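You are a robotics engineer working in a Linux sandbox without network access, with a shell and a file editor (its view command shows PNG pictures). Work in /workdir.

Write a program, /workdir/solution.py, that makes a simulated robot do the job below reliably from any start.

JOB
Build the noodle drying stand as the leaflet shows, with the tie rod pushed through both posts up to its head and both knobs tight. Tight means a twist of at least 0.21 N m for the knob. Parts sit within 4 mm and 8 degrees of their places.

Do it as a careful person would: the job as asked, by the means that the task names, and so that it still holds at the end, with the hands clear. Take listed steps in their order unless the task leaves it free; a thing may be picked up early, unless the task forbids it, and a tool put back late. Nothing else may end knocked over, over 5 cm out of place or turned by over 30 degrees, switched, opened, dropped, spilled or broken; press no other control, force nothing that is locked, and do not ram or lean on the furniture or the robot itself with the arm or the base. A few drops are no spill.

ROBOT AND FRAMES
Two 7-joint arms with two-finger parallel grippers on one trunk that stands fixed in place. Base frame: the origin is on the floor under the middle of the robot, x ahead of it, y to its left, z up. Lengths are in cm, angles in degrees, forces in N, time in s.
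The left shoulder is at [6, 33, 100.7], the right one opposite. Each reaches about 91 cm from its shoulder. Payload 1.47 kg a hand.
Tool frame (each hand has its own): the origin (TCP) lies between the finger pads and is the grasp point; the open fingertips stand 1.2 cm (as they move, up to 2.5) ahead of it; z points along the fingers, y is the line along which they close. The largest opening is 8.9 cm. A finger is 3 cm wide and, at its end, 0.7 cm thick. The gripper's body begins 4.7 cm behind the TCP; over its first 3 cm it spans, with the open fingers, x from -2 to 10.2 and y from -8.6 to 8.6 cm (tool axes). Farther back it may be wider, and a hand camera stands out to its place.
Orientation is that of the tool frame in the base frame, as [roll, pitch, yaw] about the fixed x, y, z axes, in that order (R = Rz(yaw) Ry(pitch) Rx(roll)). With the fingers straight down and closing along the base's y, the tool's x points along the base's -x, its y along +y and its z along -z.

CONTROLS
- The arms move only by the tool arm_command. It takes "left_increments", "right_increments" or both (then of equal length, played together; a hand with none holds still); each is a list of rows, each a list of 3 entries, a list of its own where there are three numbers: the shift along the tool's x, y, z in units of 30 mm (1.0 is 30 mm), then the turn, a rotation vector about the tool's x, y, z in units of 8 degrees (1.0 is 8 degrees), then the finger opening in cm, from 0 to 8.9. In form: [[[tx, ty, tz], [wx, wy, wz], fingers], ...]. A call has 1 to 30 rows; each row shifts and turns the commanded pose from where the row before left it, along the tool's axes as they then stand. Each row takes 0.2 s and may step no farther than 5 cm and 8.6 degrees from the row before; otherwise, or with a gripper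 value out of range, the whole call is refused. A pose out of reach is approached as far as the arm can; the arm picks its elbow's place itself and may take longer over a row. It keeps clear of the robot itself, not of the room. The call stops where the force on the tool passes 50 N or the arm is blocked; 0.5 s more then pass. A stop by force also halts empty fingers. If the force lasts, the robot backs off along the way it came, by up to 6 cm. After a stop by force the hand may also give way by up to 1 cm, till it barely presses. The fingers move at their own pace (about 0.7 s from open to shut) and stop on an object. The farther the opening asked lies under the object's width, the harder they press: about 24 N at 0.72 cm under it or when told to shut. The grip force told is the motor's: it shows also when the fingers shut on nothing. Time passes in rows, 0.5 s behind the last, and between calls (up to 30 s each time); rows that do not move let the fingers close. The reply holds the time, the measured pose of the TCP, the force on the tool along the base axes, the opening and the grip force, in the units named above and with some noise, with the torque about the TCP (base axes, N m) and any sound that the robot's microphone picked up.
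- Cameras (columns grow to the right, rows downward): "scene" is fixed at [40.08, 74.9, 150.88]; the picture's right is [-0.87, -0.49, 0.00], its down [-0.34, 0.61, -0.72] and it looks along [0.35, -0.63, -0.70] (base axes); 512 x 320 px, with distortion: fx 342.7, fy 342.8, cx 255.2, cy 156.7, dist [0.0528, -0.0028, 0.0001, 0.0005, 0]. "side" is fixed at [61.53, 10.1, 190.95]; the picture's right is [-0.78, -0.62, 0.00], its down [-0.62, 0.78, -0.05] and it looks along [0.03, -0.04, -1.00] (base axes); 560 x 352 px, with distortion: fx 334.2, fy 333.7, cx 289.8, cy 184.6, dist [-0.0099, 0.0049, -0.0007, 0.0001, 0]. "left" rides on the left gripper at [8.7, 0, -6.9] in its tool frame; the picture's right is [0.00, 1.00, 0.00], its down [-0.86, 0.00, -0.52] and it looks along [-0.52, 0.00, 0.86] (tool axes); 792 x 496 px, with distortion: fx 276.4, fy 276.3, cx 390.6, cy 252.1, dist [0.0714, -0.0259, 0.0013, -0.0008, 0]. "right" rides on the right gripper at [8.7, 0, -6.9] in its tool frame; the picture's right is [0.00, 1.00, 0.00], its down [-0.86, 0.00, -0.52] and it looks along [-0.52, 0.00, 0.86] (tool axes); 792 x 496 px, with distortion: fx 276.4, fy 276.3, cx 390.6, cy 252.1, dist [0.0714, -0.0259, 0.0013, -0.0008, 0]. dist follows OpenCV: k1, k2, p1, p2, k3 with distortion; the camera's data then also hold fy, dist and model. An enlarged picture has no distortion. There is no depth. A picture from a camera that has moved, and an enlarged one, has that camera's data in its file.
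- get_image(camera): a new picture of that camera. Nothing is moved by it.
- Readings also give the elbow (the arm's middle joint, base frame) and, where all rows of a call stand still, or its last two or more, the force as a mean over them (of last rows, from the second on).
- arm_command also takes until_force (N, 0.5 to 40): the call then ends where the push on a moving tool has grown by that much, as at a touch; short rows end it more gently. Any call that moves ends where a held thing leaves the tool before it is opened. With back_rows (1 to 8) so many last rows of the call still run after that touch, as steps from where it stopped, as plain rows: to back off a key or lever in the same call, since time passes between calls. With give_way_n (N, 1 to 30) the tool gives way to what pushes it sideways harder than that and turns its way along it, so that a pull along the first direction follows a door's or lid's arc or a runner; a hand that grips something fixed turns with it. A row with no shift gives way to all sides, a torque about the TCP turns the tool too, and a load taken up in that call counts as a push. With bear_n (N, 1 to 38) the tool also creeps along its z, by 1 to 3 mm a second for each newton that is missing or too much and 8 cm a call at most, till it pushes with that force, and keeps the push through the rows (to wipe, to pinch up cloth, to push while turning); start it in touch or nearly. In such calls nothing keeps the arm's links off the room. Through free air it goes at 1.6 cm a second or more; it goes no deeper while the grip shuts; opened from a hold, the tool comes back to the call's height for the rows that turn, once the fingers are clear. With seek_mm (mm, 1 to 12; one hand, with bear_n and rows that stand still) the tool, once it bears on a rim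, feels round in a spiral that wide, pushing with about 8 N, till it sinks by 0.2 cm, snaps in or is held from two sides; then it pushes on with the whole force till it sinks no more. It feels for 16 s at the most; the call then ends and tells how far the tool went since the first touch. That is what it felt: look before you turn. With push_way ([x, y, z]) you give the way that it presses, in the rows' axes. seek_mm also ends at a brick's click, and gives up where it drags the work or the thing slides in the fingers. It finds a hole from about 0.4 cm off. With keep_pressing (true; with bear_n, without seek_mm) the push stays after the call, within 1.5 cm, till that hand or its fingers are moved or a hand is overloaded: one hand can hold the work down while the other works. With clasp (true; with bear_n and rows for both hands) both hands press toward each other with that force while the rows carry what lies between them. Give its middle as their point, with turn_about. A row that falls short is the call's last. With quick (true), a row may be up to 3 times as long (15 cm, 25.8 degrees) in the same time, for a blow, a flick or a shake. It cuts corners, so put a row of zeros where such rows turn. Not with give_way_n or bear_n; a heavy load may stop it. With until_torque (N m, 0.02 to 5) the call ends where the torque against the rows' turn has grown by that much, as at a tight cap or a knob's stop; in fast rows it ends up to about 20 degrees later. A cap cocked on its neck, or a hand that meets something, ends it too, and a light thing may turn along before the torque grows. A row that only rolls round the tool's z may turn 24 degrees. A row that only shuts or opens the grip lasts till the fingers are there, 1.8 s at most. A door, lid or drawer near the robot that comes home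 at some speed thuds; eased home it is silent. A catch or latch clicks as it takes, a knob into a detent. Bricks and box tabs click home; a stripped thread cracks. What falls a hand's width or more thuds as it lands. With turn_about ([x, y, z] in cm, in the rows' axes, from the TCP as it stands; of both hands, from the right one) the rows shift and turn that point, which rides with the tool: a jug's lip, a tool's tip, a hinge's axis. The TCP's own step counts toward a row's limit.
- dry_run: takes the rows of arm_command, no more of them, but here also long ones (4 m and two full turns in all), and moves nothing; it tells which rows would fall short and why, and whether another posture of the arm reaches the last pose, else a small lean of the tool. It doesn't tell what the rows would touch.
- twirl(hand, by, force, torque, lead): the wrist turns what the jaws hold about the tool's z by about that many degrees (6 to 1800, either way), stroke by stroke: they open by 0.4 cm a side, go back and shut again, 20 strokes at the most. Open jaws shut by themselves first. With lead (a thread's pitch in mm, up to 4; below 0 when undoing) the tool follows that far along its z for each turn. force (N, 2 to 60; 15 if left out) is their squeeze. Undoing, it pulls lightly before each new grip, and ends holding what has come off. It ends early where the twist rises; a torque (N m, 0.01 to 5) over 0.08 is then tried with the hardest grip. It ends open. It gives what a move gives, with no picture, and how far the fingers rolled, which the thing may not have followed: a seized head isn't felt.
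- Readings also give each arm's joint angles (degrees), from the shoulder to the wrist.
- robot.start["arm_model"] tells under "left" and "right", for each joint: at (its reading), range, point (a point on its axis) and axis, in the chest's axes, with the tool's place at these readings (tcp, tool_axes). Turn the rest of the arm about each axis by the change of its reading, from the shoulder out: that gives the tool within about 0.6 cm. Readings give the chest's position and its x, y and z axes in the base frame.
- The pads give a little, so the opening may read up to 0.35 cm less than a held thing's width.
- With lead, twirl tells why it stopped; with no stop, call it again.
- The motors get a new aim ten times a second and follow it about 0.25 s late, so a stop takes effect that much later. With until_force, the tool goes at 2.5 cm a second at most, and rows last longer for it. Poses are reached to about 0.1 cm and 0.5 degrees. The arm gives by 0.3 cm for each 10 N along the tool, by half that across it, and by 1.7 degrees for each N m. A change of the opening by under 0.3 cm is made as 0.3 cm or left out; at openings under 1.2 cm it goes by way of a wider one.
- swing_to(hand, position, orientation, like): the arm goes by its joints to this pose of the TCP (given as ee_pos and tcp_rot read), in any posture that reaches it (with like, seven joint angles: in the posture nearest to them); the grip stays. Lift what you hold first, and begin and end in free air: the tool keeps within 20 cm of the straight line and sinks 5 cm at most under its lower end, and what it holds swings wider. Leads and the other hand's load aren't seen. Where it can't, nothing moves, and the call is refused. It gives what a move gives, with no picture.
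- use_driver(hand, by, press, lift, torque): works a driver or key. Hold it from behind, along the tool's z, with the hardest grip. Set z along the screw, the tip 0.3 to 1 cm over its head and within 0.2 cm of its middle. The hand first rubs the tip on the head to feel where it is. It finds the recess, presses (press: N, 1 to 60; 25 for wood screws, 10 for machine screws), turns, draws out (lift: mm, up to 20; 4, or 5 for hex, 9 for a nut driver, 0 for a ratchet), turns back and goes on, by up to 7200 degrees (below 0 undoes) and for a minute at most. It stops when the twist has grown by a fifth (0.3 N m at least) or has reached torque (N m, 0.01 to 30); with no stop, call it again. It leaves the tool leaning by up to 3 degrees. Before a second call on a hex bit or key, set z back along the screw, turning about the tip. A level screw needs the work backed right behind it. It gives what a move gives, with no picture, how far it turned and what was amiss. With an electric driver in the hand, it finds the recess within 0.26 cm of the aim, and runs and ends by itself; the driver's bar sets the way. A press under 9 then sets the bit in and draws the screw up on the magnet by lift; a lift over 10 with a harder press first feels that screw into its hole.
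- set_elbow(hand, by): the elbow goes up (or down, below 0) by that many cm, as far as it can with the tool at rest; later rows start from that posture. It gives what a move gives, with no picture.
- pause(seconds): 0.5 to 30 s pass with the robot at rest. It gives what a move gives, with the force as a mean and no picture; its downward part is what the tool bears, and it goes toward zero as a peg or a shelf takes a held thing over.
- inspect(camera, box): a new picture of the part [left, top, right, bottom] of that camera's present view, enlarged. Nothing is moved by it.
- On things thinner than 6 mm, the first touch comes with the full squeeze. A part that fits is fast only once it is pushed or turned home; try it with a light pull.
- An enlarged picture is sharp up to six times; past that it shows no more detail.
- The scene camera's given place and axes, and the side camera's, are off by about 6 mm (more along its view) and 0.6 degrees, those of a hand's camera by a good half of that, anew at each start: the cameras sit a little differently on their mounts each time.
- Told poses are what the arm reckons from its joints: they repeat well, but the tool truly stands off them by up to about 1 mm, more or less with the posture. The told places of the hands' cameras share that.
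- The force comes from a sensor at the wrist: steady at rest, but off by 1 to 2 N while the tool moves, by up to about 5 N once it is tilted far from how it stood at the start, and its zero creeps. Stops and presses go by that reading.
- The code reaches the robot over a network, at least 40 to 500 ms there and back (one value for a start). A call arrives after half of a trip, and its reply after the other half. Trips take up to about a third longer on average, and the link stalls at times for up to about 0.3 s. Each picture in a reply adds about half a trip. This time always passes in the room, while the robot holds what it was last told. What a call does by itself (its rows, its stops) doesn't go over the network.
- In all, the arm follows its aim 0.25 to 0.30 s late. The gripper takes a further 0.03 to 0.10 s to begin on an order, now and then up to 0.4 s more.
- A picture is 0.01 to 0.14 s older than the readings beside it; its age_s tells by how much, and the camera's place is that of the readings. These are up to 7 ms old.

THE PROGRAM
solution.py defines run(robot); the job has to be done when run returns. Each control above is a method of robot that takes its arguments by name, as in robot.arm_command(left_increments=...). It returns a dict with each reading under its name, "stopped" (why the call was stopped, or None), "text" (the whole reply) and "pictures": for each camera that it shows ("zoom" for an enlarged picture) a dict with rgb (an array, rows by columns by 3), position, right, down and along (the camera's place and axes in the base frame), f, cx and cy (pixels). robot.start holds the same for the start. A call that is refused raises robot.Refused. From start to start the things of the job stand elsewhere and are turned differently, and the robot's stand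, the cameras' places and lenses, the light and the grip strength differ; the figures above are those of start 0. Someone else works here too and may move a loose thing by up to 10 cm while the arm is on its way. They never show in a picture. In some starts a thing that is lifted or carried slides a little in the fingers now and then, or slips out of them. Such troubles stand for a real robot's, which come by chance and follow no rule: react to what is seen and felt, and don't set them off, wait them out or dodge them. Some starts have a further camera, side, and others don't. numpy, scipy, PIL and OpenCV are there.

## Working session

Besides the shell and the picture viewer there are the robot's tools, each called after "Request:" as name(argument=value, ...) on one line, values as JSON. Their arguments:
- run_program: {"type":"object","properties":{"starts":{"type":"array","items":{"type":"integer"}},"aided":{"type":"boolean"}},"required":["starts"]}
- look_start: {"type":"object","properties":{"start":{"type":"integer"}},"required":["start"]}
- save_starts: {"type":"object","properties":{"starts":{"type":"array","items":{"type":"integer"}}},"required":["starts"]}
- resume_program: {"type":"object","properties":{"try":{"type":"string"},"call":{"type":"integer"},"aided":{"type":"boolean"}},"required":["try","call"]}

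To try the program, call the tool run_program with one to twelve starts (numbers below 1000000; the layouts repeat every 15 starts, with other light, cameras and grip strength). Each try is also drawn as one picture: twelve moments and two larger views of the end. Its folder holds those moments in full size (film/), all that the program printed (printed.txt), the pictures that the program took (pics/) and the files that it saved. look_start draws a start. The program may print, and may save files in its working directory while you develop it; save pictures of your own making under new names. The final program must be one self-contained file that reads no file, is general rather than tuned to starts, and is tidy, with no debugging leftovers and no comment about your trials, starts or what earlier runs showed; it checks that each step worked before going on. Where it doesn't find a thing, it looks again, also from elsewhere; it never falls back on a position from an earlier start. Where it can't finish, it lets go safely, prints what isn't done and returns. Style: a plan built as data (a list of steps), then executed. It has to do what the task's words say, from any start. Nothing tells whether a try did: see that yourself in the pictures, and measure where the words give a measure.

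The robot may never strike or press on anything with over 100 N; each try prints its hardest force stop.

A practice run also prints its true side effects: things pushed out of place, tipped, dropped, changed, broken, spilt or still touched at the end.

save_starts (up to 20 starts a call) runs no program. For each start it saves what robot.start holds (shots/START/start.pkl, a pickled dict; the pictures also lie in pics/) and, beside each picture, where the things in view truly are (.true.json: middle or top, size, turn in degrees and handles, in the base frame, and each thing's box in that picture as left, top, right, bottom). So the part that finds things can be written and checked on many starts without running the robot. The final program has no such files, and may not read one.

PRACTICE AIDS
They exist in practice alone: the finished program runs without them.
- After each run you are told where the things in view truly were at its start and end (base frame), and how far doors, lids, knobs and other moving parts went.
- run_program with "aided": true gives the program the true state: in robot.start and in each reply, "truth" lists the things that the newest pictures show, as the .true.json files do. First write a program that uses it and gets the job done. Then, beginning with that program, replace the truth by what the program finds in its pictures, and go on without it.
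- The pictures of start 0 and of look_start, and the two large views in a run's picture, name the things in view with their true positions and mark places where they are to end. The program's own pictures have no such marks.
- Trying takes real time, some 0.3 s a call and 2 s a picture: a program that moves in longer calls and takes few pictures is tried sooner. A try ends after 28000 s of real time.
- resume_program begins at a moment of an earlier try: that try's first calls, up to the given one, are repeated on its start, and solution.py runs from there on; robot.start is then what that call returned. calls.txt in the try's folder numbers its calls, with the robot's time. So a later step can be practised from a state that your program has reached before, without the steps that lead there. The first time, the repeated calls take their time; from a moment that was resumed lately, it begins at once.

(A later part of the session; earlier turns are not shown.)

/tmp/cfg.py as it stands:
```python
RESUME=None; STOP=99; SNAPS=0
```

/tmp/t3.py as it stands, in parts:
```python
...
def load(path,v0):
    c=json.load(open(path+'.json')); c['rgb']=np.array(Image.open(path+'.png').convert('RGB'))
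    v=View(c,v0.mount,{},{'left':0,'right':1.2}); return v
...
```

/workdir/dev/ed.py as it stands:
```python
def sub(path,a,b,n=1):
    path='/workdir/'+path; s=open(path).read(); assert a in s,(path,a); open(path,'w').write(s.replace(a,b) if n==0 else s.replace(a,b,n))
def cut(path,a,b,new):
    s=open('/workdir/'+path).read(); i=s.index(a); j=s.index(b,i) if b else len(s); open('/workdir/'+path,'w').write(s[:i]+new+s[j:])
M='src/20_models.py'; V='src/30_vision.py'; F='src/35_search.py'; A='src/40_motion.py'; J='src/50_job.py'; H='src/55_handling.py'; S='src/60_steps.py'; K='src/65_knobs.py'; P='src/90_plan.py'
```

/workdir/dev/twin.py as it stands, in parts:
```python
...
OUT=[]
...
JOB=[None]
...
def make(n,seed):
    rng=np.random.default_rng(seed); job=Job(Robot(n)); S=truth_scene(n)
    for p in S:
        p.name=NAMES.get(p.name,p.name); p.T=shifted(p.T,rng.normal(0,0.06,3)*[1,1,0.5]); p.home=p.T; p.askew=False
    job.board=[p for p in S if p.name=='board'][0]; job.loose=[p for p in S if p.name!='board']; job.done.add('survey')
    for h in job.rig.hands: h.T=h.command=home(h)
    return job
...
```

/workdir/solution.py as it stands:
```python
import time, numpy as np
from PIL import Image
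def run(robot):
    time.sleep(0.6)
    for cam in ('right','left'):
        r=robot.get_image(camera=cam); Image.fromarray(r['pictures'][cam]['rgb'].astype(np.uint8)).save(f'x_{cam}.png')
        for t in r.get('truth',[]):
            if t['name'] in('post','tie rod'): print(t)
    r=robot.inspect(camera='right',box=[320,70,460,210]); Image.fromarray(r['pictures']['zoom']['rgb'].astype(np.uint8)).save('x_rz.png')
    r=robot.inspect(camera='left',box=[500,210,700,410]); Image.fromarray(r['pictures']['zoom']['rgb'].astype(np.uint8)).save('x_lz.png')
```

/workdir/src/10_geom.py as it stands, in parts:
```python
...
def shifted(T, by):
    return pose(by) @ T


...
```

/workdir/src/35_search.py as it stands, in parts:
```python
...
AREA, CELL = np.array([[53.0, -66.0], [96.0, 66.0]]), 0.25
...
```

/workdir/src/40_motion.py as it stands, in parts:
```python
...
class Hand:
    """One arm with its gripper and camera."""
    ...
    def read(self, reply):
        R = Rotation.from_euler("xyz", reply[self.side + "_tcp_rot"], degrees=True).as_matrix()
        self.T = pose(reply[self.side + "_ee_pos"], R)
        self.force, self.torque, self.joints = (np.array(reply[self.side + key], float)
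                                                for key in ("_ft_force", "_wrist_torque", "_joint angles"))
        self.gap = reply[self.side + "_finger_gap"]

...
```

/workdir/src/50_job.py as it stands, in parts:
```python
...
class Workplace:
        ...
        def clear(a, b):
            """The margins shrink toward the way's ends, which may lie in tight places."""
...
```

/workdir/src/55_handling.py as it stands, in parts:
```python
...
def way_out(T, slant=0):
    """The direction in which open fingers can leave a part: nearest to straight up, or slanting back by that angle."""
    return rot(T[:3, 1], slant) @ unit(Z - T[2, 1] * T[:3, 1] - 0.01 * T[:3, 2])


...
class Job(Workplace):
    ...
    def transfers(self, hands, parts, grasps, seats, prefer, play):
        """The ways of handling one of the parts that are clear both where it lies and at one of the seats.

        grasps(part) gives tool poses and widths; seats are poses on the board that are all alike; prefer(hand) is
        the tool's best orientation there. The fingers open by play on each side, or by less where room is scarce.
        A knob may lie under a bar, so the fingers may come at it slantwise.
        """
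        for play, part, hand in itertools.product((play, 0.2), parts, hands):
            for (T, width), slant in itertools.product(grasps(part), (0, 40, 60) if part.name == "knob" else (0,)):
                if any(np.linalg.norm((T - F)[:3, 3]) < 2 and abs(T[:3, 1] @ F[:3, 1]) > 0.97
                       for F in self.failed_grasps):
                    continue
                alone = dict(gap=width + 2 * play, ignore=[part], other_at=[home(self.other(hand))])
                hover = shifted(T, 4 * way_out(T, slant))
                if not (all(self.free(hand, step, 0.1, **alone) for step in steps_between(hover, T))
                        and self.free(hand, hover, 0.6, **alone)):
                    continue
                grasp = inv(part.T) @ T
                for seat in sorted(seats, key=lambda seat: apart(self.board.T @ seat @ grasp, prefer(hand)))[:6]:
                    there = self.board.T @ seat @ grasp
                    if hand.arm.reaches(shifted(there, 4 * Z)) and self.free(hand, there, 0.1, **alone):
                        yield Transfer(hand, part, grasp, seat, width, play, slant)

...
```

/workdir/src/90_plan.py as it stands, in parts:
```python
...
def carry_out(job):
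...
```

```bash
cd /workdir && cat > /tmp/t2.py <<'E'
import sys; Ls=eval(sys.argv[1]); sys.argv=['x']; __name__='m'
exec(open('/workdir/dev/twin.py').read())
ATTEMPTS=1
_go=Hand.go
def _g(self,*goals,**k):
    if self.load and self.load.name=='knob': OUT.append(f'      carry {self.load.name} '+' '.join(dict.fromkeys(str((g@self.load.T)[:3,3]) for g in goals)))
    _go(self,*goals,**k)
Hand.go=_g
_p=Job.pick
def _pick(self,t):
    if t.part.name=='knob': OUT.append(f'   knob lies {t.part.T[:3,3]} slant {t.slant} bars {[p.T[:3,3] for p in self.stand if p.name=="bar"]}')
    _p(self,t)
Job.pick=_pick
k=[i for i,s in enumerate(PLAN) if s[1]==('knob',-1)][0]; PLAN[:]=PLAN[:k+1]
for L in Ls:
    import io
    job=make(L,L); JOB[0]=job; OUT.clear()
    with contextlib.redirect_stdout(io.StringIO()): carry_out(job)
    print(L); print('\n'.join(l for l in OUT if 'knob' in l and not l.startswith('==') or l.startswith('!!')))
E
grep -n "^AREA\|AREA *=" src/*.py; python3 /tmp/t2.py "[0,3,6,9,12,13,14]"; grep -E "^[0-9]+ |!!|UNEASY|uneasy" /tmp/tw_b.txt
```

```text
src/35_search.py:4:AREA, CELL = np.array([[53.0, -66.0], [96.0, 66.0]]), 0.25
0
   knob lies [58.9 15.1 74. ] slant 60 bars [array([70.2, 15.5, 93.9]), array([ 71.6, -10.5,  93.9])]
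   pick left knob at [58.1 15.1 77.2] z[ 0.3  0.  -0.9] y[ 0. -1.  0.] play 0.55
      carry knob [55.5 15.  76. ]
      carry knob [55.5 21.  76. ] [55.5 21.  88. ] [ 67.2  21.5 100. ] [ 70.2  15.5 100. ]
      carry knob [70.2 15.5 98.1]
      carry knob [70.2 15.5 98.1]
   knob lies [56.9 -1.3 74. ] slant 0 bars [array([70.2, 15.5, 93.9]), array([ 71.6, -10.5,  93.9])]
   pick right knob at [56.1 -1.7 77.2] z[ 0.3  0.2 -0.9] y[ 0.5 -0.8 -0. ] play 0.55
      carry knob [56.9 -1.3 78. ]
      carry knob [56.9 -1.3 78. ] [56.9 -1.3 94. ] [ 71.6 -10.5 100. ]
      carry knob [ 71.6 -10.5  98.1]
      carry knob [ 71.6 -10.5  98.1]
3
   knob lies [58.6 10.7 74. ] slant 60 bars [array([70.4, 13.6, 93.9]), array([ 71.3, -12.3,  93.9])]
   pick left knob at [57.8 11.  77.3] z[ 0.3 -0.1 -0.9] y[-0.4 -0.9  0. ] play 0.55
      carry knob [55.4 12.  76. ]
      carry knob [55.4 12.  76. ] [ 55.9  -0.2 105. ] [ 55.9  11.8 105. ]
      carry knob [ 70.4  13.6 100. ]
      carry knob [70.4 13.6 98.1]
      carry knob [70.4 13.6 98.1]
   knob lies [56.5 -1.  74.1] slant 0 bars [array([70.4, 13.6, 93.9]), array([ 71.3, -12.3,  93.9])]
   pick right knob at [55.8 -1.4 77.3] z[ 0.3  0.2 -0.9] y[ 0.5 -0.8 -0. ] play 0.55
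      carry knob [56.5 -1.  78.1]
      carry knob [56.5 -1.  78.1] [56.5 -1.  90.1] [ 71.3 -12.3 100. ]
      carry knob [ 71.3 -12.3  98.1]
      carry knob [ 71.3 -12.3  98.1]
6
   knob lies [57.4  5.2 74. ] slant 0 bars [array([71.6, 14.9, 93.8]), array([ 69.8, -11. ,  93.8])]
   pick left knob at [56.7  5.6 77.2] z[ 0.3 -0.2 -0.9] y[-0.5 -0.9 -0. ] play 0.55
      carry knob [57.4  5.2 78. ]
      carry knob [57.4  5.2 78. ] [57.4  5.2 90. ] [71.6 14.9 99.9]
      carry knob [71.6 14.9 98. ]
      carry knob [71.6 14.9 98. ]
   knob lies [56.5 -7.3 74. ] slant 0 bars [array([71.6, 14.9, 93.8]), array([ 69.8, -11. ,  93.8])]
   pick right knob at [55.8 -7.7 77.2] z[ 0.3  0.2 -0.9] y[ 0.5 -0.9  0. ] play 0.55
      carry knob [56.5 -7.3 78. ]
      carry knob [56.5 -1.3 78. ] [56.5 -1.3 94. ] [ 69.8 -11.   99.9]
      carry knob [ 69.8 -11.   98. ]
      carry knob [ 69.8 -11.   98. ]
9
   knob lies [58.  12.1 74. ] slant 0 bars [array([72. , 13.5, 93.8]), array([ 69.7, -12.3,  93.8])]
   pick left knob at [57.3 12.5 77.2] z[ 0.3 -0.1 -0.9] y[-0.4 -0.9 -0. ] play 0.55
      carry knob [58.  12.1 78. ]
      carry knob [58.   6.1 78. ] [58.   6.1 94. ] [72.  13.5 99.9]
      carry knob [72.  13.5 98. ]
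      carry knob [72.  13.5 98. ]
   knob lies [55.8 -3.1 74. ] slant 0 bars [array([72. , 13.5, 93.8]), array([ 69.7, -12.3,  93.8])]
   pick right knob at [55.1 -3.6 77.3] z[ 0.3  0.2 -0.9] y[ 0.5 -0.9  0. ] play 0.55
      carry knob [55.8 -3.1 78. ]
      carry knob [55.8  2.9 78. ] [55.8  2.9 82. ] [69.7 -6.3 99.9] [ 69.7 -12.3  99.9]
      carry knob [ 69.7 -12.3  98. ]
      carry knob [ 69.7 -12.3  98. ]
12
   knob lies [56.4  8.2 74. ] slant 0 bars [array([69.5, 15.4, 93.9]), array([ 69.5, -10.5,  93.9])]
   pick left knob at [55.6  8.5 77.2] z[ 0.3 -0.2 -0.9] y[-0.4 -0.9 -0. ] play 0.55
      carry knob [56.4  8.2 78. ]
      carry knob [56.4  2.2 78. ] [ 69.5   9.4 100. ] [ 69.5  15.4 100. ]
      carry knob [69.5 15.4 98.1]
      carry knob [69.5 15.4 98.1]
   knob lies [57.4 -8.4 74. ] slant 60 bars [array([69.5, 15.4, 93.9]), array([ 69.5, -10.5,  93.9])]
   pick right knob at [56.6 -8.7 77.2] z[ 0.3  0.1 -0.9] y[ 0.4 -0.9  0. ] play 0.55
      carry knob [54.2 -9.9 76. ]
      carry knob [54.2 -3.9 76. ] [54.2 -3.9 96. ] [ 69.5 -10.5 100. ]
      carry knob [ 69.5 -10.5  98.1]
      carry knob [ 69.5 -10.5  98.1]
13
   knob lies [56.4  7.  74. ] slant 0 bars [array([69.3, 15.2, 93.9]), array([ 69.3, -10.8,  93.9])]
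   pick left knob at [55.7  7.4 77.2] z[ 0.3 -0.2 -0.9] y[-0.5 -0.9 -0. ] play 0.55
      carry knob [56.4  7.  78. ]
      carry knob [56.4  1.  78. ] [ 69.3   9.2 100. ] [ 69.3  15.2 100. ]
      carry knob [69.3 15.2 98.1]
      carry knob [69.3 15.2 98.1]
   knob lies [ 57.2 -10.1  74. ] slant 60 bars [array([69.3, 15.2, 93.9]), array([ 69.3, -10.8,  93.9])]
   pick right knob at [ 56.4 -10.4  77.2] z[ 0.3  0.1 -0.9] y[ 0.4 -0.9 -0. ] play 0.55
      carry knob [ 54.  -11.5  76. ]
      carry knob [ 54.  -17.5  76. ] [ 54.  -17.5  80. ] [ 66.3 -16.8 100. ] [ 69.3 -10.8 100. ]
      carry knob [ 69.3 -10.8  98.1]
      carry knob [ 69.3 -10.8  98.1]
14
   knob lies [58.7  3.1 74. ] slant 0 bars [array([71.3, 15.2, 93.8]), array([ 70. , -10.7,  93.8])]
   pick left knob at [58.   3.5 77.2] z[ 0.3 -0.2 -0.9] y[-0.5 -0.9  0. ] play 0.55
      carry knob [58.7  3.1 78. ]
      carry knob [58.7  3.1 78. ] [58.7  3.1 90. ] [71.3 15.2 99.9]
      carry knob [71.3 15.2 98. ]
      carry knob [71.3 15.2 98. ]
   knob lies [56.3 -8.7 74. ] slant 60 bars [array([71.3, 15.2, 93.8]), array([ 70. , -10.7,  93.8])]
   pick right knob at [55.6 -9.1 77.3] z[ 0.3  0.1 -0.9] y[ 0.4 -0.9 -0. ] play 0.55
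      carry knob [ 53.2 -10.2  76. ]
      carry knob [ 53.2 -16.2  76. ] [ 53.2 -16.2  92. ] [ 70.  -10.7  99.9]
      carry knob [ 70.  -10.7  98. ]
      carry knob [ 70.  -10.7  98. ]
1 done 24s
   drop right at [ 69.6 -13.9  87.4] z[ 1.  0. -0.] x[0. 0. 1.] UNEASY
2 done 23s
   drop right at [ 69.8 -14.2  87.4] z[ 1.   0.1 -0. ] x[0. 0. 1.] UNEASY
4 done 23s
5 done 23s
7 done 24s
   drop right at [ 69.8 -10.8  87.4] z[ 1.   0.1 -0. ] x[0. 0. 1.] UNEASY
8 done 23s
```

```bash
cd /workdir && python3 - <<'E'
import sys; sys.path.insert(0,'dev')
from ed import *
sub(H,"""                hover = shifted(T, 4 * way_out(T, slant))
                if not""","""                hover = shifted(T, 4 * way_out(T, slant))
                if slant and (part.T + hover - T)[0, 3] < AREA[0, 0] + 2:
                    continue
                if not""")
sub(H,"so the fingers may come at it slantwise.","so it may be drawn out slantwise, though not to the table's edge.")
E
python3 /tmp/t2.py "[12,13,14]" | grep -v "98\.[01]\]$"
```

```text
12
   knob lies [56.4  8.2 74. ] slant 0 bars [array([69.5, 15.4, 93.9]), array([ 69.5, -10.5,  93.9])]
   pick left knob at [55.6  8.5 77.2] z[ 0.3 -0.2 -0.9] y[-0.4 -0.9 -0. ] play 0.55
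      carry knob [56.4  8.2 78. ]
      carry knob [56.4  2.2 78. ] [ 69.5   9.4 100. ] [ 69.5  15.4 100. ]
   knob lies [57.4 -8.4 74. ] slant 40 bars [array([69.5, 15.4, 93.9]), array([ 69.5, -10.5,  93.9])]
   pick right knob at [56.5 -8.8 77.1] z[ 0.7  0.3 -0.6] y[ 0.4 -0.9  0. ] play 0.55
      carry knob [55.  -9.5 77. ]
      carry knob [ 55.  -15.5  77. ] [ 69.5 -16.5 100. ] [ 69.5 -10.5 100. ]
13
   knob lies [56.4  7.  74. ] slant 0 bars [array([69.3, 15.2, 93.9]), array([ 69.3, -10.8,  93.9])]
   pick left knob at [55.7  7.4 77.2] z[ 0.3 -0.2 -0.9] y[-0.5 -0.9 -0. ] play 0.55
      carry knob [56.4  7.  78. ]
      carry knob [56.4  1.  78. ] [ 69.3   9.2 100. ] [ 69.3  15.2 100. ]
   knob lies [ 57.2 -10.1  74. ] slant 60 bars [array([69.3, 15.2, 93.9]), array([ 69.3, -10.8,  93.9])]
   pick right knob at [56.7 -9.4 77.2] z[ 0.2 -0.3 -0.9] y[-0.8 -0.6 -0. ] play 0.55
      carry knob [55.2 -7.2 76. ]
      carry knob [55.2 -7.2 76. ]
      carry knob [55.2 -1.2 76. ] [55.2 -1.2 92. ] [ 69.3 -10.8 100. ]
14
   knob lies [58.7  3.1 74. ] slant 0 bars [array([71.3, 15.2, 93.8]), array([ 70. , -10.7,  93.8])]
   pick left knob at [58.   3.5 77.2] z[ 0.3 -0.2 -0.9] y[-0.5 -0.9  0. ] play 0.55
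      carry knob [58.7  3.1 78. ]
      carry knob [58.7  3.1 78. ] [58.7  3.1 90. ] [71.3 15.2 99.9]
      carry knob [71.3 15.2 98. ]
      carry knob [71.3 15.2 98. ]
   knob lies [56.3 -8.7 74. ] slant 40 bars [array([71.3, 15.2, 93.8]), array([ 70. , -10.7,  93.8])]
   pick right knob at [56.  -9.5 77.3] z[ 0.1  0.3 -0.9] y[ 0.9 -0.4 -0. ] play 0.55
      carry knob [ 55.3 -11.   77.1]
      carry knob [ 54.4 -12.9  82.7] [ 54.4 -12.9  85.1] [ 67.  -16.7  99.9] [ 70.  -10.7  99.9]
      carry knob [ 70.  -10.7  98. ]
      carry knob [ 70.  -10.7  98. ]
```

```bash
cd /workdir && python3 - <<'E'
import sys; sys.path.insert(0,'dev')
from ed import *
sub(H,"""                if slant and (part.T + hover - T)[0, 3] < AREA[0, 0] + 2:
                    continue
""","")
sub(H,"so it may be drawn out slantwise, though not to the table's edge.","so the fingers may come at it slantwise.")
E
grep -E "^[0-9]+ |!!" /tmp/tw_b.txt; cat dbuild.sh; cat build.sh; ls dev; df -h /workdir | tail -1
```

```text
1 done 24s
2 done 23s
4 done 23s
5 done 23s
7 done 24s
8 done 23s
10 done 23s
11 done 23s
#!/bin/bash
# usage: dbuild.sh [state file to resume or -] [stop step] [snaps 0/1] [extra file]
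cd /workdir; R=None; [ -n "$1" ] && [ "$1" != "-" ] && R="'/workdir/$1'"
echo "RESUME=$R; STOP=${2:-99}; SNAPS=${3:-1}" > /tmp/cfg.py
./build.sh /tmp/cfg.py dev/hooks.py dev/devrun.py $4
#!/bin/bash
# usage: build.sh [extra dev files]  -> solution.py
cd /workdir; cat src/*.py "$@" > solution.py; python3 -m py_compile solution.py
b_board.py
b_end.py
b_head2.py
b_held.py
b_len.py
b_post.py
b_rody.py
b_spot.py
b_survey.py
b_view.py
devrun.py
dims.py
e1.py
e10.py
e11.py
e12.py
e2.py
e3.py
e4.py
e5.py
e6.py
e7.py
e8.py
e9.py
ed.py
final.py
hooks.py
kin.py
lg.sh
lib0.py
off.py
replay.py
rodstat.py
sec.sh
show.py
showb.py
t_col.py
t_find.py
t_grip.py
t_hold.py
t_pan.py
t_stray.py
twin.py
vis0.py
/dev/vda        252G   17G   65G  21% /
```

```bash
cd /workdir && cat dev/hooks.py dev/devrun.py dev/final.py dev/sec.sh; ./dbuild.sh - 99 0 && wc -l solution.py; cp -r src bak/src_ctx11
```

```text
# ================================================================ development hooks
import pickle, os, time, traceback
from PIL import Image
np.set_printoptions(precision=2, suppress=True, linewidth=200)
NCALL=[0]; NOW=[0]; TRUTH=[None]; VERBOSE=[1]
LOG=open('log.txt','w',buffering=1)
def log(*a): print(*a,file=LOG)
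_call=Rig.call
def _c(self,name,**a):
    r=_call(self,name,**a); NCALL[0]+=1
    if 't' in r: NOW[0]=r['t']
    if r.get('truth'): TRUTH[0]=r['truth']
    if name not in ('get_image','inspect','dry_run'):
        side=a.get('hand') or ('left' if 'left_increments' in a else 'right' if 'right_increments' in a else None)
        extra=[l for l in r['text'].split('\n') if not l.startswith(('t:','left_','right_','chest')) and 'joints allow' not in l]
        for h in self.hands:
            if side in (None,h.side) and (VERBOSE[0] or extra):
                log(f'  #{NCALL[0]} {NOW[0]:.0f}s {name[:5]} {h.side[0]}',h.T[:3,3],'f',h.force,'tq',h.torque,'gap',h.gap,'q',h.joints.round().astype(int),len(a.get(h.side+'_increments',[])) or '',{k:v for k,v in a.items() if 'incre' not in k and k not in('hand','position','orientation','like')} or '',[e[:400] for e in extra] or '')
    return r
Rig.call=_c
_vi=View.__init__
def _v(self,picture,mount,tools,gaps):
    _vi(self,picture,mount,tools,gaps); self.pic=dict(picture); self.gaps=gaps
    self.side=min(tools,key=lambda s:np.linalg.norm(apply(tools[s],EYE)-self.told[:3,3])) if tools else None
View.__init__=_v
def draw(view,parts,scene,scale=2,reach=2):
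    im=cv2.resize(view.rgb.astype(np.uint8),None,fx=scale,fy=scale,interpolation=cv2.INTER_CUBIC)
    for p in parts:
        e=Edges(view,p,scene,reach)
        if not len(e.P): continue
        uv=view.project(apply(p.pose_in(view),e.P)); h=e.hits()
        for (u,v),ok in zip(uv,h):
            cv2.circle(im,(int(((u+.5)*scale-.5)*16),int(((v+.5)*scale-.5)*16)),14,(0,255,0) if ok else (255,0,255),-1,cv2.LINE_AA,4)
    return im
def snap(name,view,parts,scene):
    Image.fromarray(draw(view,parts,scene)).save(f'dbg_{NCALL[0]:03d}_{name}.jpg',quality=88)

class Stop(Exception): pass
STEPS=[0]
def note(*things):
    if things and isinstance(things[0],str) and things[0]=='step':
        job,name=things[1:]
        save_state(job)
        log('=====',name,'from call',NCALL[0],'t %.0f'%NOW[0]); 
        STEPS[0]+=1
        if STEPS[0]>STOP: raise Stop()
        return
    if things and isinstance(things[0],str) and things[0]=='trouble':
        tb=traceback.extract_tb(things[1].__traceback__)
        log('!!!!! trouble at call',NCALL[0],things[1],'|',' < '.join(f'{f.name}:{f.lineno}' for f in tb[::-1][:6])); print('   at call',NCALL[0]); return
    txt=[]; part=views=scene=None
    for t in things:
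        if isinstance(t,Part): part=t; txt.append(t.name)
        elif isinstance(t,list) and t and isinstance(t[0],View): views=t
        elif isinstance(t,list) and t and isinstance(t[0],Part): scene=t
        elif isinstance(t,float): txt.append('%.2f'%t)
        else: txt.append(str(t))
    if part is not None and TRUTH[0] and views:
        T=part.pose_in(views[-1]); mid={'post':[0,0,11.2],'tie rod':[0,0,13.6],"tie rod's head":[0,0,13.6],'bar':[0,0,1],'knob':[0,0,1.1],'pan':[0,0,1.1],'board':[0,0,-1.1]}.get(part.name,[0,0,0])
        c=apply(T,mid); tt=min(TRUTH[0],key=lambda t:np.linalg.norm(np.array(t['centre'])-c))
        txt.append(f"| est-true {c-tt['centre']} {tt['name']} yaw {tt['yaw']} tilt {tt['tilt']}")
    log('*',*txt)
    if views and part is not None:
        fn=f'dbg_{NCALL[0]:03d}_'+part.name.replace(" ","").replace("'","")
        if SNAPS>=0: pickle.dump(dict(views=[dict(pic=v.pic,side=v.side,mount=vars(v.mount),tools=v.tools,gaps=v.gaps,T=v.T) for v in views],scene=[(p.name,p.T,p.hand.side if p.hand else None) for p in scene+([] if part in scene else [part])],part=scene.index(part) if part in scene else len(scene),truth=TRUTH[0]),open(fn+'.pkl','wb'))
        if SNAPS>0: Image.fromarray(np.vstack([draw(v,[part]+scene[:1],scene) for v in views[-2:]])).save(fn+'.jpg',quality=85)
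def save_state(job):
    if job.board is None: return
    parts=job.scene; idx={id(p):k for k,p in enumerate(parts)}
    st=dict(table=job.table,parts=[(p.name,p.T,p.hand.side if p.hand else None,p.key,p.seat) for p in parts],built={k:idx[id(p)] for k,p in job.built.items()},loose=[idx[id(p)] for p in job.loose],done=set(job.done),
            hands={h.side:(h.mount.T,h.mount.margin,h.opening,h.mount.cast) for h in job.rig.hands},ncall=NCALL[0],arm_model=job.rig.robot.start['arm_model'],chest=job.rig.robot.start['chest position'])
    pickle.dump(st,open(f'state_{NCALL[0]:03d}.pkl','wb'))
def load_state(robot,path):
    st=pickle.load(open(path,'rb')); robot.start.setdefault('arm_model',st['arm_model']); robot.start.setdefault('chest position',st['chest'])
    job=Job(robot); H={h.side:h for h in job.rig.hands}; parts=[]
    for n,T,h,key,seat in st['parts']:
        p=Part(n,KINDS[n].shape,T); parts.append(p); p.key=key; p.seat=seat; p.askew=False
        if h: p.hand=H[h]; H[h].load=p; p.gap=H[h].gap
    job.table=st['table']; job.board=parts[0]; job.built={k:parts[i] for k,i in st['built'].items()}; job.loose=[parts[i] for i in st['loose']]; job.done=set(st['done'])
    for s,(T,m,o,c) in st['hands'].items(): H[s].mount.cast=c; H[s].mount.T=T; H[s].mount.margin=m; H[s].opening=o
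    NCALL[0]=st['ncall']
    return job
def run(robot):
    job=Job(robot) if not RESUME else load_state(robot,RESUME)
    try: carry_out(job)
    except Stop: pass
    except Exception:
        print(traceback.format_exc()[-900:]); log(traceback.format_exc())
    print('end at call',NCALL[0],'t %.0f'%NOW[0],'cpu %.0f'%time.process_time())
"""True errors of the finished stand, from the newest truths of an aided run."""
import sys,glob,pickle,numpy as np
np.set_printoptions(precision=2,suppress=True,linewidth=200)
for r in sys.argv[1:]:
    fs=sorted(glob.glob(r+'/dbg_*.pkl'),key=lambda f:int(f.split('dbg_')[1].split('_')[0]))
    tr=pickle.load(open(fs[-1],'rb'))['truth']
    b=[t for t in tr if t['name']=='base board'][0]; 
    st=pickle.load(open(sorted(glob.glob(r+'/state_*.pkl'),key=lambda f:int(f.split('state_')[1][:-4]))[-1],'rb')); B=st['parts'][0][1]
    R=B[:3,:3]; c=np.array([*b['centre'][:2],76.84]); out={}
    places={'post':[(0,e*12.98,9.27) for e in(1,-1)],'notched bar':[(0,e*12.98,18.04) for e in(1,-1)],'knob':[(0,e*12.98,20.13) for e in(1,-1)],'tie rod':[(0,-0.5,7.5)],'flour pan':[(0,0,1.1)],'drying rod':[(x,0,18.63) for x in(-9.6,-6.6,-3.6,3.6,6.6,9.6)]}
    for t in tr:
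        if t['name'] in places:
            d=(np.array(t['centre'])-c)@R-np.array(places[t['name']]); d=d[np.linalg.norm(d,axis=1).argmin()]
            out.setdefault(t['name'],[]).append(d)
    print(r[-12:],' '.join(f"{k.split()[-1] if k!='tie rod' else 'tie'}×{len(v)} {max(v,key=np.linalg.norm)}" for k,v in out.items()).replace('  ',' '))
#!/bin/bash
# sec.sh RUN fromcall tocall [width]: log between two calls, without the stock lines
sed -e 's/ q \[[^]]*\]//' -e "s/'push_way[^]]*\]//" -e 's/  */ /g' /workdir/runs/$1/log.txt | awk -v a=$2 -v b=$3 '/^ #/{n=substr($1,2)+0} n>=a && n<=b' | grep -v '^\* stock\|^\* loose\| swing ' | sed -e 's/arm_c //' -e 's/the force on the tool changed by as much.*/F/' -e 's/measure //' -e 's/\[ /[/g' -e 's/ \]/]/g' | cut -c1-${4:-190}
2086 solution.py
```

Request:
run_program(starts=[150,153,156,159,162,163,164,151], aided=true)

```text
start 150: the program ran to its end; ended at 831 s after 390 calls; force stops 0; side effects: none; picture: runs/041_start150/film.png
truly, at the start (base frame, cm): base board middle [70.9, 2.5, 75.7], turned -87.0 degrees; post middle [67.5, -19.5, 75.1], turned -87.0 degrees; notched bar middle [79.6, -29.6, 75.0], turned -86.0 degrees; post middle [70.1, -24.3, 75.1], turned -91.0 degrees; notched bar middle [74.7, -34.6, 75.0], turned -89.0 degrees; tie rod middle [71.9, -44.0, 75.8], turned -99.0 degrees; drying rod middle [73.2, 44.5, 75.8], turned -97.0 degrees; drying rod middle [72.6, 40.4, 75.8], turned -97.0 degrees; drying rod middle [72.1, 36.3, 75.8], turned -97.0 degrees; drying rod middle [71.5, 32.0, 75.8], turned -97.0 degrees; drying rod middle [71.0, 27.9, 75.8], turned -97.0 degrees; drying rod middle [70.4, 23.7, 75.8], turned -97.0 degrees; flour pan middle [86.5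, 4.2, 75.1], turned -89.0 degrees; knob middle [59.0, 15.1, 75.1], turned -80.0 degrees; knob middle [56.8, -1.3, 75.1], turned -95.0 degrees
truly, at the end (base frame, cm): base board middle [70.9, 2.5, 75.7], turned -87.0 degrees; post middle [70.2, 15.5, 86.1], turned -87.0 degrees; notched bar middle [88.4, -29.0, 75.0], turned -88.0 degrees; post middle [71.6, -10.0, 86.1], turned -87.0 degrees; notched bar middle [74.7, -34.6, 75.0], turned -89.0 degrees; tie rod middle [70.9, 2.3, 84.4], turned 3.0 degrees; drying rod middle [73.2, 44.5, 75.8], turned -97.0 degrees; drying rod middle [72.6, 40.4, 75.8], turned -97.0 degrees; drying rod middle [72.1, 36.3, 75.8], turned -97.0 degrees; drying rod middle [71.5, 32.0, 75.8], turned -97.0 degrees; drying rod middle [71.0, 27.9, 75.8], turned -97.0 degrees; drying rod middle [70.4, 23.7, 75.8], turned -97.0 degrees; flour pan middle [71.0, 2.5, 78.0], turned -87.0 degrees; knob middle [59.0, 15.1, 75.1], turned -80.0 degrees; knob middle [56.8, -1.3, 75.1], turned -95.0 degrees
left bar: the bar is not seen where it should be
   at call 215
left bar: the right hand has no clear way to [ 65.5   9.3 102. ]
   at call 249
left bar: the right hand has no clear way to [ 65.5   9.3 102. ]
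   at call 282
left bar: the right hand has no clear way to [ 65.4   9.3 102. ]
   at call 315
left bar: the right hand has no clear way to [ 65.5   9.3 101.9]
   at call 348
left bar: the right hand has no clear way to [ 65.4   9.3 101.9]
   at call 381
Not done: left bar, right bar, left knob on its stud, left knob tight, right knob on its stud, right knob tight, posts upright, tie rod still up to its head, drying rod at -3.6 cm, drying rod at +9.6 cm, drying rod at -6.6 cm, drying rod at +6.6 cm, drying rod at -9.6 cm, drying rod at +3.6 cm, last look, hands clear
end at call 389 t 830 cpu 112

start 153: the program ran to its end; ended at 1371 s after 733 calls; force stops 0; side effects: none; picture: runs/041_start153/film.png
truly, at the start (base frame, cm): base board middle [70.7, 0.8, 75.7], turned -88.0 degrees; post middle [70.9, -19.6, 75.1], turned -83.0 degrees; notched bar middle [72.2, -31.3, 75.0], turned -89.0 degrees; post middle [68.3, -26.2, 75.1], turned -85.0 degrees; notched bar middle [74.6, -39.1, 75.0], turned -91.0 degrees; tie rod middle [72.2, -45.6, 75.8], turned -99.0 degrees; drying rod middle [76.0, 44.5, 75.8], turned -107.0 degrees; drying rod middle [74.8, 40.5, 75.8], turned -107.0 degrees; drying rod middle [73.6, 36.5, 75.8], turned -107.0 degrees; drying rod middle [72.4, 32.4, 75.8], turned -107.0 degrees; drying rod middle [71.2, 28.4, 75.8], turned -107.0 degrees; drying rod middle [69.9, 24.3, 75.8], turned -107.0 degrees; flour pan middle [88.0, 3.7, 75.1], turned -87.0 degrees; knob middle [58.6, 10.7, 75.1], turned -98.0 degrees; knob middle [56.5, -1.0, 75.1], turned -82.0 degrees
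truly, at the end (base frame, cm): base board middle [70.7, 0.8, 75.7], turned -88.0 degrees; post middle [70.1, 13.7, 86.1], turned -87.0 degrees; notched bar middle [70.1, 13.7, 94.9], turned -88.0 degrees; post middle [71.2, -12.2, 86.1], turned -87.0 degrees; notched bar middle [71.2, -12.2, 94.9], turned -88.0 degrees; tie rod middle [70.7, 0.2, 84.3], turned 2.0 degrees; drying rod middle [74.2, 0.9, 95.5], turned -178.0 degrees; drying rod middle [61.1, 0.5, 95.5], turned -177.0 degrees; drying rod middle [77.2, 1.2, 95.5], turned -178.0 degrees; drying rod middle [64.0, 0.5, 95.5], turned -178.0 degrees; drying rod middle [80.3, 1.2, 95.5], turned -178.0 degrees; drying rod middle [67.0, 0.7, 95.5], turned -178.0 degrees; flour pan middle [70.6, 0.6, 78.0], turned -88.0 degrees; knob middle [70.1, 13.7, 97.0], turned -44.0 degrees; knob middle [71.2, -12.2, 97.0], turned -49.0 degrees
right post: the post lies another way round than it seemed
   at call 84
right bar: the bar slipped out of the fingers
   at call 259
The stand is built.
end at call 732 t 1371 cpu 106

start 156: the program ran to its end; ended at 1261 s after 687 calls; force stops 0; side effects: none; picture: runs/041_start156/film.png
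truly, at the start (base frame, cm): base board middle [70.6, 1.8, 75.7], turned -94.0 degrees; post middle [65.4, -21.5, 75.1], turned -88.0 degrees; notched bar middle [70.8, -31.5, 75.0], turned -90.0 degrees; post middle [71.7, -26.5, 75.1], turned -92.0 degrees; notched bar middle [68.8, -36.9, 75.0], turned -90.0 degrees; tie rod middle [73.6, -43.6, 75.8], turned -83.0 degrees; drying rod middle [76.9, 46.3, 75.8], turned -89.0 degrees; drying rod middle [77.0, 42.2, 75.8], turned -89.0 degrees; drying rod middle [77.1, 38.0, 75.8], turned -89.0 degrees; drying rod middle [77.1, 33.7, 75.8], turned -89.0 degrees; drying rod middle [77.2, 29.6, 75.8], turned -89.0 degrees; drying rod middle [77.3, 25.3, 75.8], turned -89.0 degrees; flour pan middle [86.6, -5.8, 75.1], turned -86.0 degrees; knob middle [57.5, 5.1, 75.1], turned -85.0 degrees; knob middle [56.6, -7.2, 75.1], turned -56.0 degrees
truly, at the end (base frame, cm): base board middle [70.6, 1.8, 75.7], turned -94.0 degrees; post middle [71.6, 14.8, 86.1], turned -94.0 degrees; notched bar middle [71.6, 14.8, 94.9], turned -94.0 degrees; post middle [69.6, -11.1, 86.1], turned -93.0 degrees; notched bar middle [69.6, -11.1, 94.9], turned -97.0 degrees; tie rod middle [70.6, 1.2, 84.4], turned -4.0 degrees; drying rod middle [74.2, 1.5, 95.5], turned 176.0 degrees; drying rod middle [61.1, 2.7, 95.5], turned 176.0 degrees; drying rod middle [77.2, 1.4, 95.5], turned 176.0 degrees; drying rod middle [64.0, 2.3, 95.5], turned 176.0 degrees; drying rod middle [80.2, 1.1, 95.5], turned 176.0 degrees; drying rod middle [67.0, 2.0, 95.5], turned 176.0 degrees; flour pan middle [70.7, 1.9, 78.0], turned -94.0 degrees; knob middle [71.6, 14.8, 97.0], turned -30.0 degrees; knob middle [69.6, -11.1, 97.0], turned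 -15.0 degrees
The stand is built.
end at call 687 t 1261 cpu 87

start 159: the program ran to its end; ended at 1466 s after 686 calls; force stops 0; side effects: none; picture: runs/041_start159/film.png
truly, at the start (base frame, cm): base board middle [70.9, 0.6, 75.7], turned -95.0 degrees; post middle [74.4, -21.3, 75.1], turned -86.0 degrees; notched bar middle [70.0, -32.6, 75.0], turned -91.0 degrees; post middle [69.4, -27.4, 75.1], turned -90.0 degrees; notched bar middle [72.8, -40.3, 75.0], turned -88.0 degrees; tie rod middle [70.4, -47.8, 75.8], turned -102.0 degrees; drying rod middle [75.2, 46.6, 75.8], turned -101.0 degrees; drying rod middle [74.4, 42.5, 75.8], turned -101.0 degrees; drying rod middle [73.6, 38.4, 75.8], turned -101.0 degrees; drying rod middle [72.8, 34.2, 75.8], turned -101.0 degrees; drying rod middle [72.0, 30.1, 75.8], turned -101.0 degrees; drying rod middle [71.2, 25.9, 75.8], turned -101.0 degrees; flour pan middle [87.5, 2.7, 75.1], turned -91.0 degrees; knob middle [58.1, 12.1, 75.1], turned -92.0 degrees; knob middle [55.8, -3.1, 75.1], turned -90.0 degrees
truly, at the end (base frame, cm): base board middle [70.9, 0.6, 75.7], turned -95.0 degrees; post middle [72.1, 13.5, 86.1], turned -95.0 degrees; notched bar middle [72.1, 13.5, 94.9], turned -95.0 degrees; post middle [69.7, -12.4, 86.1], turned -94.0 degrees; notched bar middle [69.7, -12.4, 94.9], turned -95.0 degrees; tie rod middle [70.8, 0.0, 84.3], turned -5.0 degrees; drying rod middle [74.5, 0.1, 95.5], turned 175.0 degrees; drying rod middle [61.4, 1.4, 95.5], turned 175.0 degrees; drying rod middle [77.4, 0.0, 95.5], turned 175.0 degrees; drying rod middle [64.3, 1.3, 95.5], turned 175.0 degrees; drying rod middle [80.4, -0.4, 95.5], turned 175.0 degrees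; drying rod middle [67.3, 0.9, 95.5], turned 175.0 degrees; flour pan middle [70.9, 0.6, 78.0], turned -95.0 degrees; knob middle [72.1, 13.5, 97.0], turned -43.0 degrees; knob middle [69.7, -12.4, 97.0], turned -63.0 degrees
The stand is built.
end at call 686 t 1465 cpu 87

start 162: the program ran to its end; ended at 1576 s after 818 calls; force stops 0; side effects: none; picture: runs/041_start162/film.png
truly, at the start (base frame, cm): base board middle [69.5, 2.4, 75.7], turned -90.0 degrees; post middle [67.2, -20.0, 75.1], turned -90.0 degrees; notched bar middle [75.1, -31.5, 75.0], turned -86.0 degrees; post middle [68.9, -26.1, 75.1], turned -87.0 degrees; notched bar middle [69.6, -37.8, 75.0], turned -92.0 degrees; tie rod middle [80.7, -45.1, 75.8], turned -79.0 degrees; drying rod middle [74.7, 47.6, 75.8], turned -99.0 degrees; drying rod middle [74.1, 43.5, 75.8], turned -99.0 degrees; drying rod middle [73.4, 39.4, 75.8], turned -99.0 degrees; drying rod middle [72.7, 35.1, 75.8], turned -99.0 degrees; drying rod middle [72.0, 31.1, 75.8], turned -99.0 degrees; drying rod middle [71.3, 26.8, 75.8], turned -99.0 degrees; flour pan middle [85.6, -5.9, 75.1], turned -85.0 degrees; knob middle [56.4, 8.2, 75.1], turned -109.0 degrees; knob middle [57.4, -8.4, 75.1], turned -98.0 degrees; rod holder middle [73.0, 37.3, 74.9], turned -99.0 degrees
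truly, at the end (base frame, cm): base board middle [68.1, 3.1, 75.7], turned -96.0 degrees; post middle [69.5, 16.0, 86.1], turned -96.0 degrees; notched bar middle [69.5, 16.1, 94.9], turned -96.0 degrees; post middle [66.8, -9.8, 86.1], turned -96.0 degrees; notched bar middle [66.8, -9.8, 94.9], turned -96.0 degrees; tie rod middle [68.1, 2.5, 84.3], turned -6.0 degrees; drying rod middle [71.8, 2.6, 95.5], turned 174.0 degrees; drying rod middle [58.7, 4.2, 95.5], turned 174.0 degrees; drying rod middle [74.6, 2.5, 95.5], turned 174.0 degrees; drying rod middle [61.6, 3.8, 95.5], turned 174.0 degrees; drying rod middle [77.6, 2.0, 95.5], turned 174.0 degrees; drying rod middle [64.5, 3.5, 95.5], turned 174.0 degrees; flour pan middle [68.3, 3.1, 78.0], turned -96.0 degrees; knob middle [69.5, 16.0, 97.0], turned -52.0 degrees; knob middle [66.8, -9.8, 97.0], turned -38.0 degrees
tie rod through the left post: the tie rod has missed the left post
   at call 197
right bar: the bar is not seen where it should be
   at call 371
The stand is built.
end at call 818 t 1576 cpu 109

start 163: the program ran to its end; ended at 1362 s after 674 calls; force stops 0; side effects: none; picture: runs/041_start163/film.png
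truly, at the start (base frame, cm): base board middle [69.2, 2.4, 75.7], turned -90.0 degrees; post middle [77.5, -19.3, 75.1], turned -81.0 degrees; notched bar middle [72.4, -31.7, 75.0], turned -95.0 degrees; post middle [73.5, -26.1, 75.1], turned -91.0 degrees; notched bar middle [71.3, -36.8, 75.0], turned -90.0 degrees; tie rod middle [69.9, -44.4, 75.8], turned -77.0 degrees; drying rod middle [74.1, 44.9, 75.8], turned -80.0 degrees; drying rod middle [74.9, 40.9, 75.8], turned -80.0 degrees; drying rod middle [75.6, 36.7, 75.8], turned -80.0 degrees; drying rod middle [76.4, 32.5, 75.8], turned -80.0 degrees; drying rod middle [77.1, 28.5, 75.8], turned -80.0 degrees; drying rod middle [77.9, 24.3, 75.8], turned -80.0 degrees; flour pan middle [83.7, 9.1, 75.1], turned -89.0 degrees; knob middle [56.4, 6.9, 75.1], turned -62.0 degrees; knob middle [57.1, -10.0, 75.1], turned -89.0 degrees
truly, at the end (base frame, cm): base board middle [69.2, 2.4, 75.7], turned -90.0 degrees; post middle [69.2, 15.4, 86.1], turned -90.0 degrees; notched bar middle [69.2, 15.4, 94.9], turned -90.0 degrees; post middle [69.3, -10.6, 86.1], turned -89.0 degrees; notched bar middle [69.3, -10.6, 94.9], turned -90.0 degrees; tie rod middle [69.3, 1.8, 84.3], turned 0.0 degrees; drying rod middle [72.8, 2.4, 95.5], turned -180.0 degrees; drying rod middle [59.7, 2.4, 95.5], turned -180.0 degrees; drying rod middle [75.8, 2.4, 95.5], turned -180.0 degrees; drying rod middle [62.6, 2.4, 95.5], turned -179.0 degrees; drying rod middle [78.8, 2.4, 95.5], turned -179.0 degrees; drying rod middle [65.6, 2.4, 95.5], turned -180.0 degrees; flour pan middle [69.4, 2.4, 78.0], turned -90.0 degrees; knob middle [69.2, 15.4, 97.0], turned -6.0 degrees; knob middle [69.3, -10.6, 97.0], turned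 -44.0 degrees
The stand is built.
end at call 674 t 1362 cpu 85

start 164: the program ran to its end; ended at 1318 s after 660 calls; force stops 0; side effects: none; picture: runs/041_start164/film.png
truly, at the start (base frame, cm): base board middle [70.6, 2.3, 75.7], turned -93.0 degrees; post middle [71.8, -20.8, 75.1], turned -91.0 degrees; notched bar middle [72.2, -31.4, 75.0], turned -87.0 degrees; post middle [72.2, -26.0, 75.1], turned -88.0 degrees; notched bar middle [71.0, -37.6, 75.0], turned -88.0 degrees; tie rod middle [80.3, -47.2, 75.8], turned -81.0 degrees; drying rod middle [74.8, 46.9, 75.8], turned -81.0 degrees; drying rod middle [75.4, 42.8, 75.8], turned -81.0 degrees; drying rod middle [76.1, 38.6, 75.8], turned -81.0 degrees; drying rod middle [76.7, 34.4, 75.8], turned -81.0 degrees; drying rod middle [77.3, 30.3, 75.8], turned -81.0 degrees; drying rod middle [78.0, 26.1, 75.8], turned -81.0 degrees; flour pan middle [86.7, 2.6, 75.1], turned -84.0 degrees; knob middle [58.8, 3.1, 75.1], turned -100.0 degrees; knob middle [56.3, -8.7, 75.1], turned -124.0 degrees
truly, at the end (base frame, cm): base board middle [70.6, 2.3, 75.7], turned -93.0 degrees; post middle [71.4, 15.3, 86.1], turned -93.0 degrees; notched bar middle [71.4, 15.3, 94.9], turned -93.0 degrees; post middle [69.9, -10.6, 86.1], turned -93.0 degrees; notched bar middle [69.9, -10.6, 94.9], turned -94.0 degrees; tie rod middle [70.6, 1.8, 84.3], turned -3.0 degrees; drying rod middle [74.3, 2.1, 95.5], turned 177.0 degrees; drying rod middle [61.1, 2.9, 95.5], turned 177.0 degrees; drying rod middle [77.3, 1.9, 95.5], turned 176.0 degrees; drying rod middle [64.1, 2.8, 95.5], turned 176.0 degrees; drying rod middle [80.2, 1.6, 95.5], turned 177.0 degrees;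 drying rod middle [67.0, 2.5, 95.5], turned 177.0 degrees; flour pan middle [70.8, 2.4, 78.0], turned -93.0 degrees; knob middle [71.4, 15.3, 97.0], turned -39.0 degrees; knob middle [69.9, -10.6, 97.0], turned -89.0 degrees
The stand is built.
end at call 660 t 1318 cpu 89

start 151: the program ran to its end; ended at 1311 s after 654 calls; force stops 0; side effects: none; picture: runs/041_start151/film.png
truly, at the start (base frame, cm): base board middle [70.9, -0.9, 75.7], turned -88.0 degrees; post middle [73.4, -21.2, 75.1], turned -88.0 degrees; notched bar middle [71.2, -32.0, 75.0], turned -93.0 degrees; post middle [71.0, -27.2, 75.1], turned -89.0 degrees; notched bar middle [65.4, -38.7, 75.0], turned -87.0 degrees; tie rod middle [70.2, -47.3, 75.8], turned -101.0 degrees; drying rod middle [69.6, 47.3, 75.8], turned -88.0 degrees; drying rod middle [69.8, 43.2, 75.8], turned -88.0 degrees; drying rod middle [69.9, 39.0, 75.8], turned -88.0 degrees; drying rod middle [70.1, 34.7, 75.8], turned -88.0 degrees; drying rod middle [70.2, 30.6, 75.8], turned -88.0 degrees; drying rod middle [70.4, 26.3, 75.8], turned -88.0 degrees; flour pan middle [86.7, 11.2, 75.1], turned -87.0 degrees; knob middle [58.2, 6.5, 75.1], turned -77.0 degrees; knob middle [58.9, -2.9, 75.1], turned -103.0 degrees
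truly, at the end (base frame, cm): base board middle [70.9, -0.9, 75.7], turned -88.0 degrees; post middle [70.5, 12.1, 86.1], turned -88.0 degrees; notched bar middle [70.5, 12.2, 94.9], turned -88.0 degrees; post middle [71.4, -13.8, 86.1], turned -87.0 degrees; notched bar middle [71.4, -13.9, 94.9], turned -88.0 degrees; tie rod middle [71.0, -1.5, 84.3], turned 2.0 degrees; drying rod middle [74.6, -0.7, 95.5], turned -178.0 degrees; drying rod middle [61.3, -1.2, 95.5], turned -178.0 degrees; drying rod middle [77.6, -0.4, 95.5], turned -178.0 degrees; drying rod middle [64.3, -1.0, 95.5], turned -178.0 degrees; drying rod middle [80.5, -0.5, 95.5], turned -178.0 degrees; drying rod middle [67.3, -0.9, 95.5], turned -178.0 degrees; flour pan middle [71.1, -0.9, 78.0], turned -88.0 degrees; knob middle [70.5, 12.1, 97.0], turned -27.0 degrees; knob middle [71.4, -13.8, 97.0], turned -69.0 degrees
The stand is built.
end at call 654 t 1311 cpu 86
```

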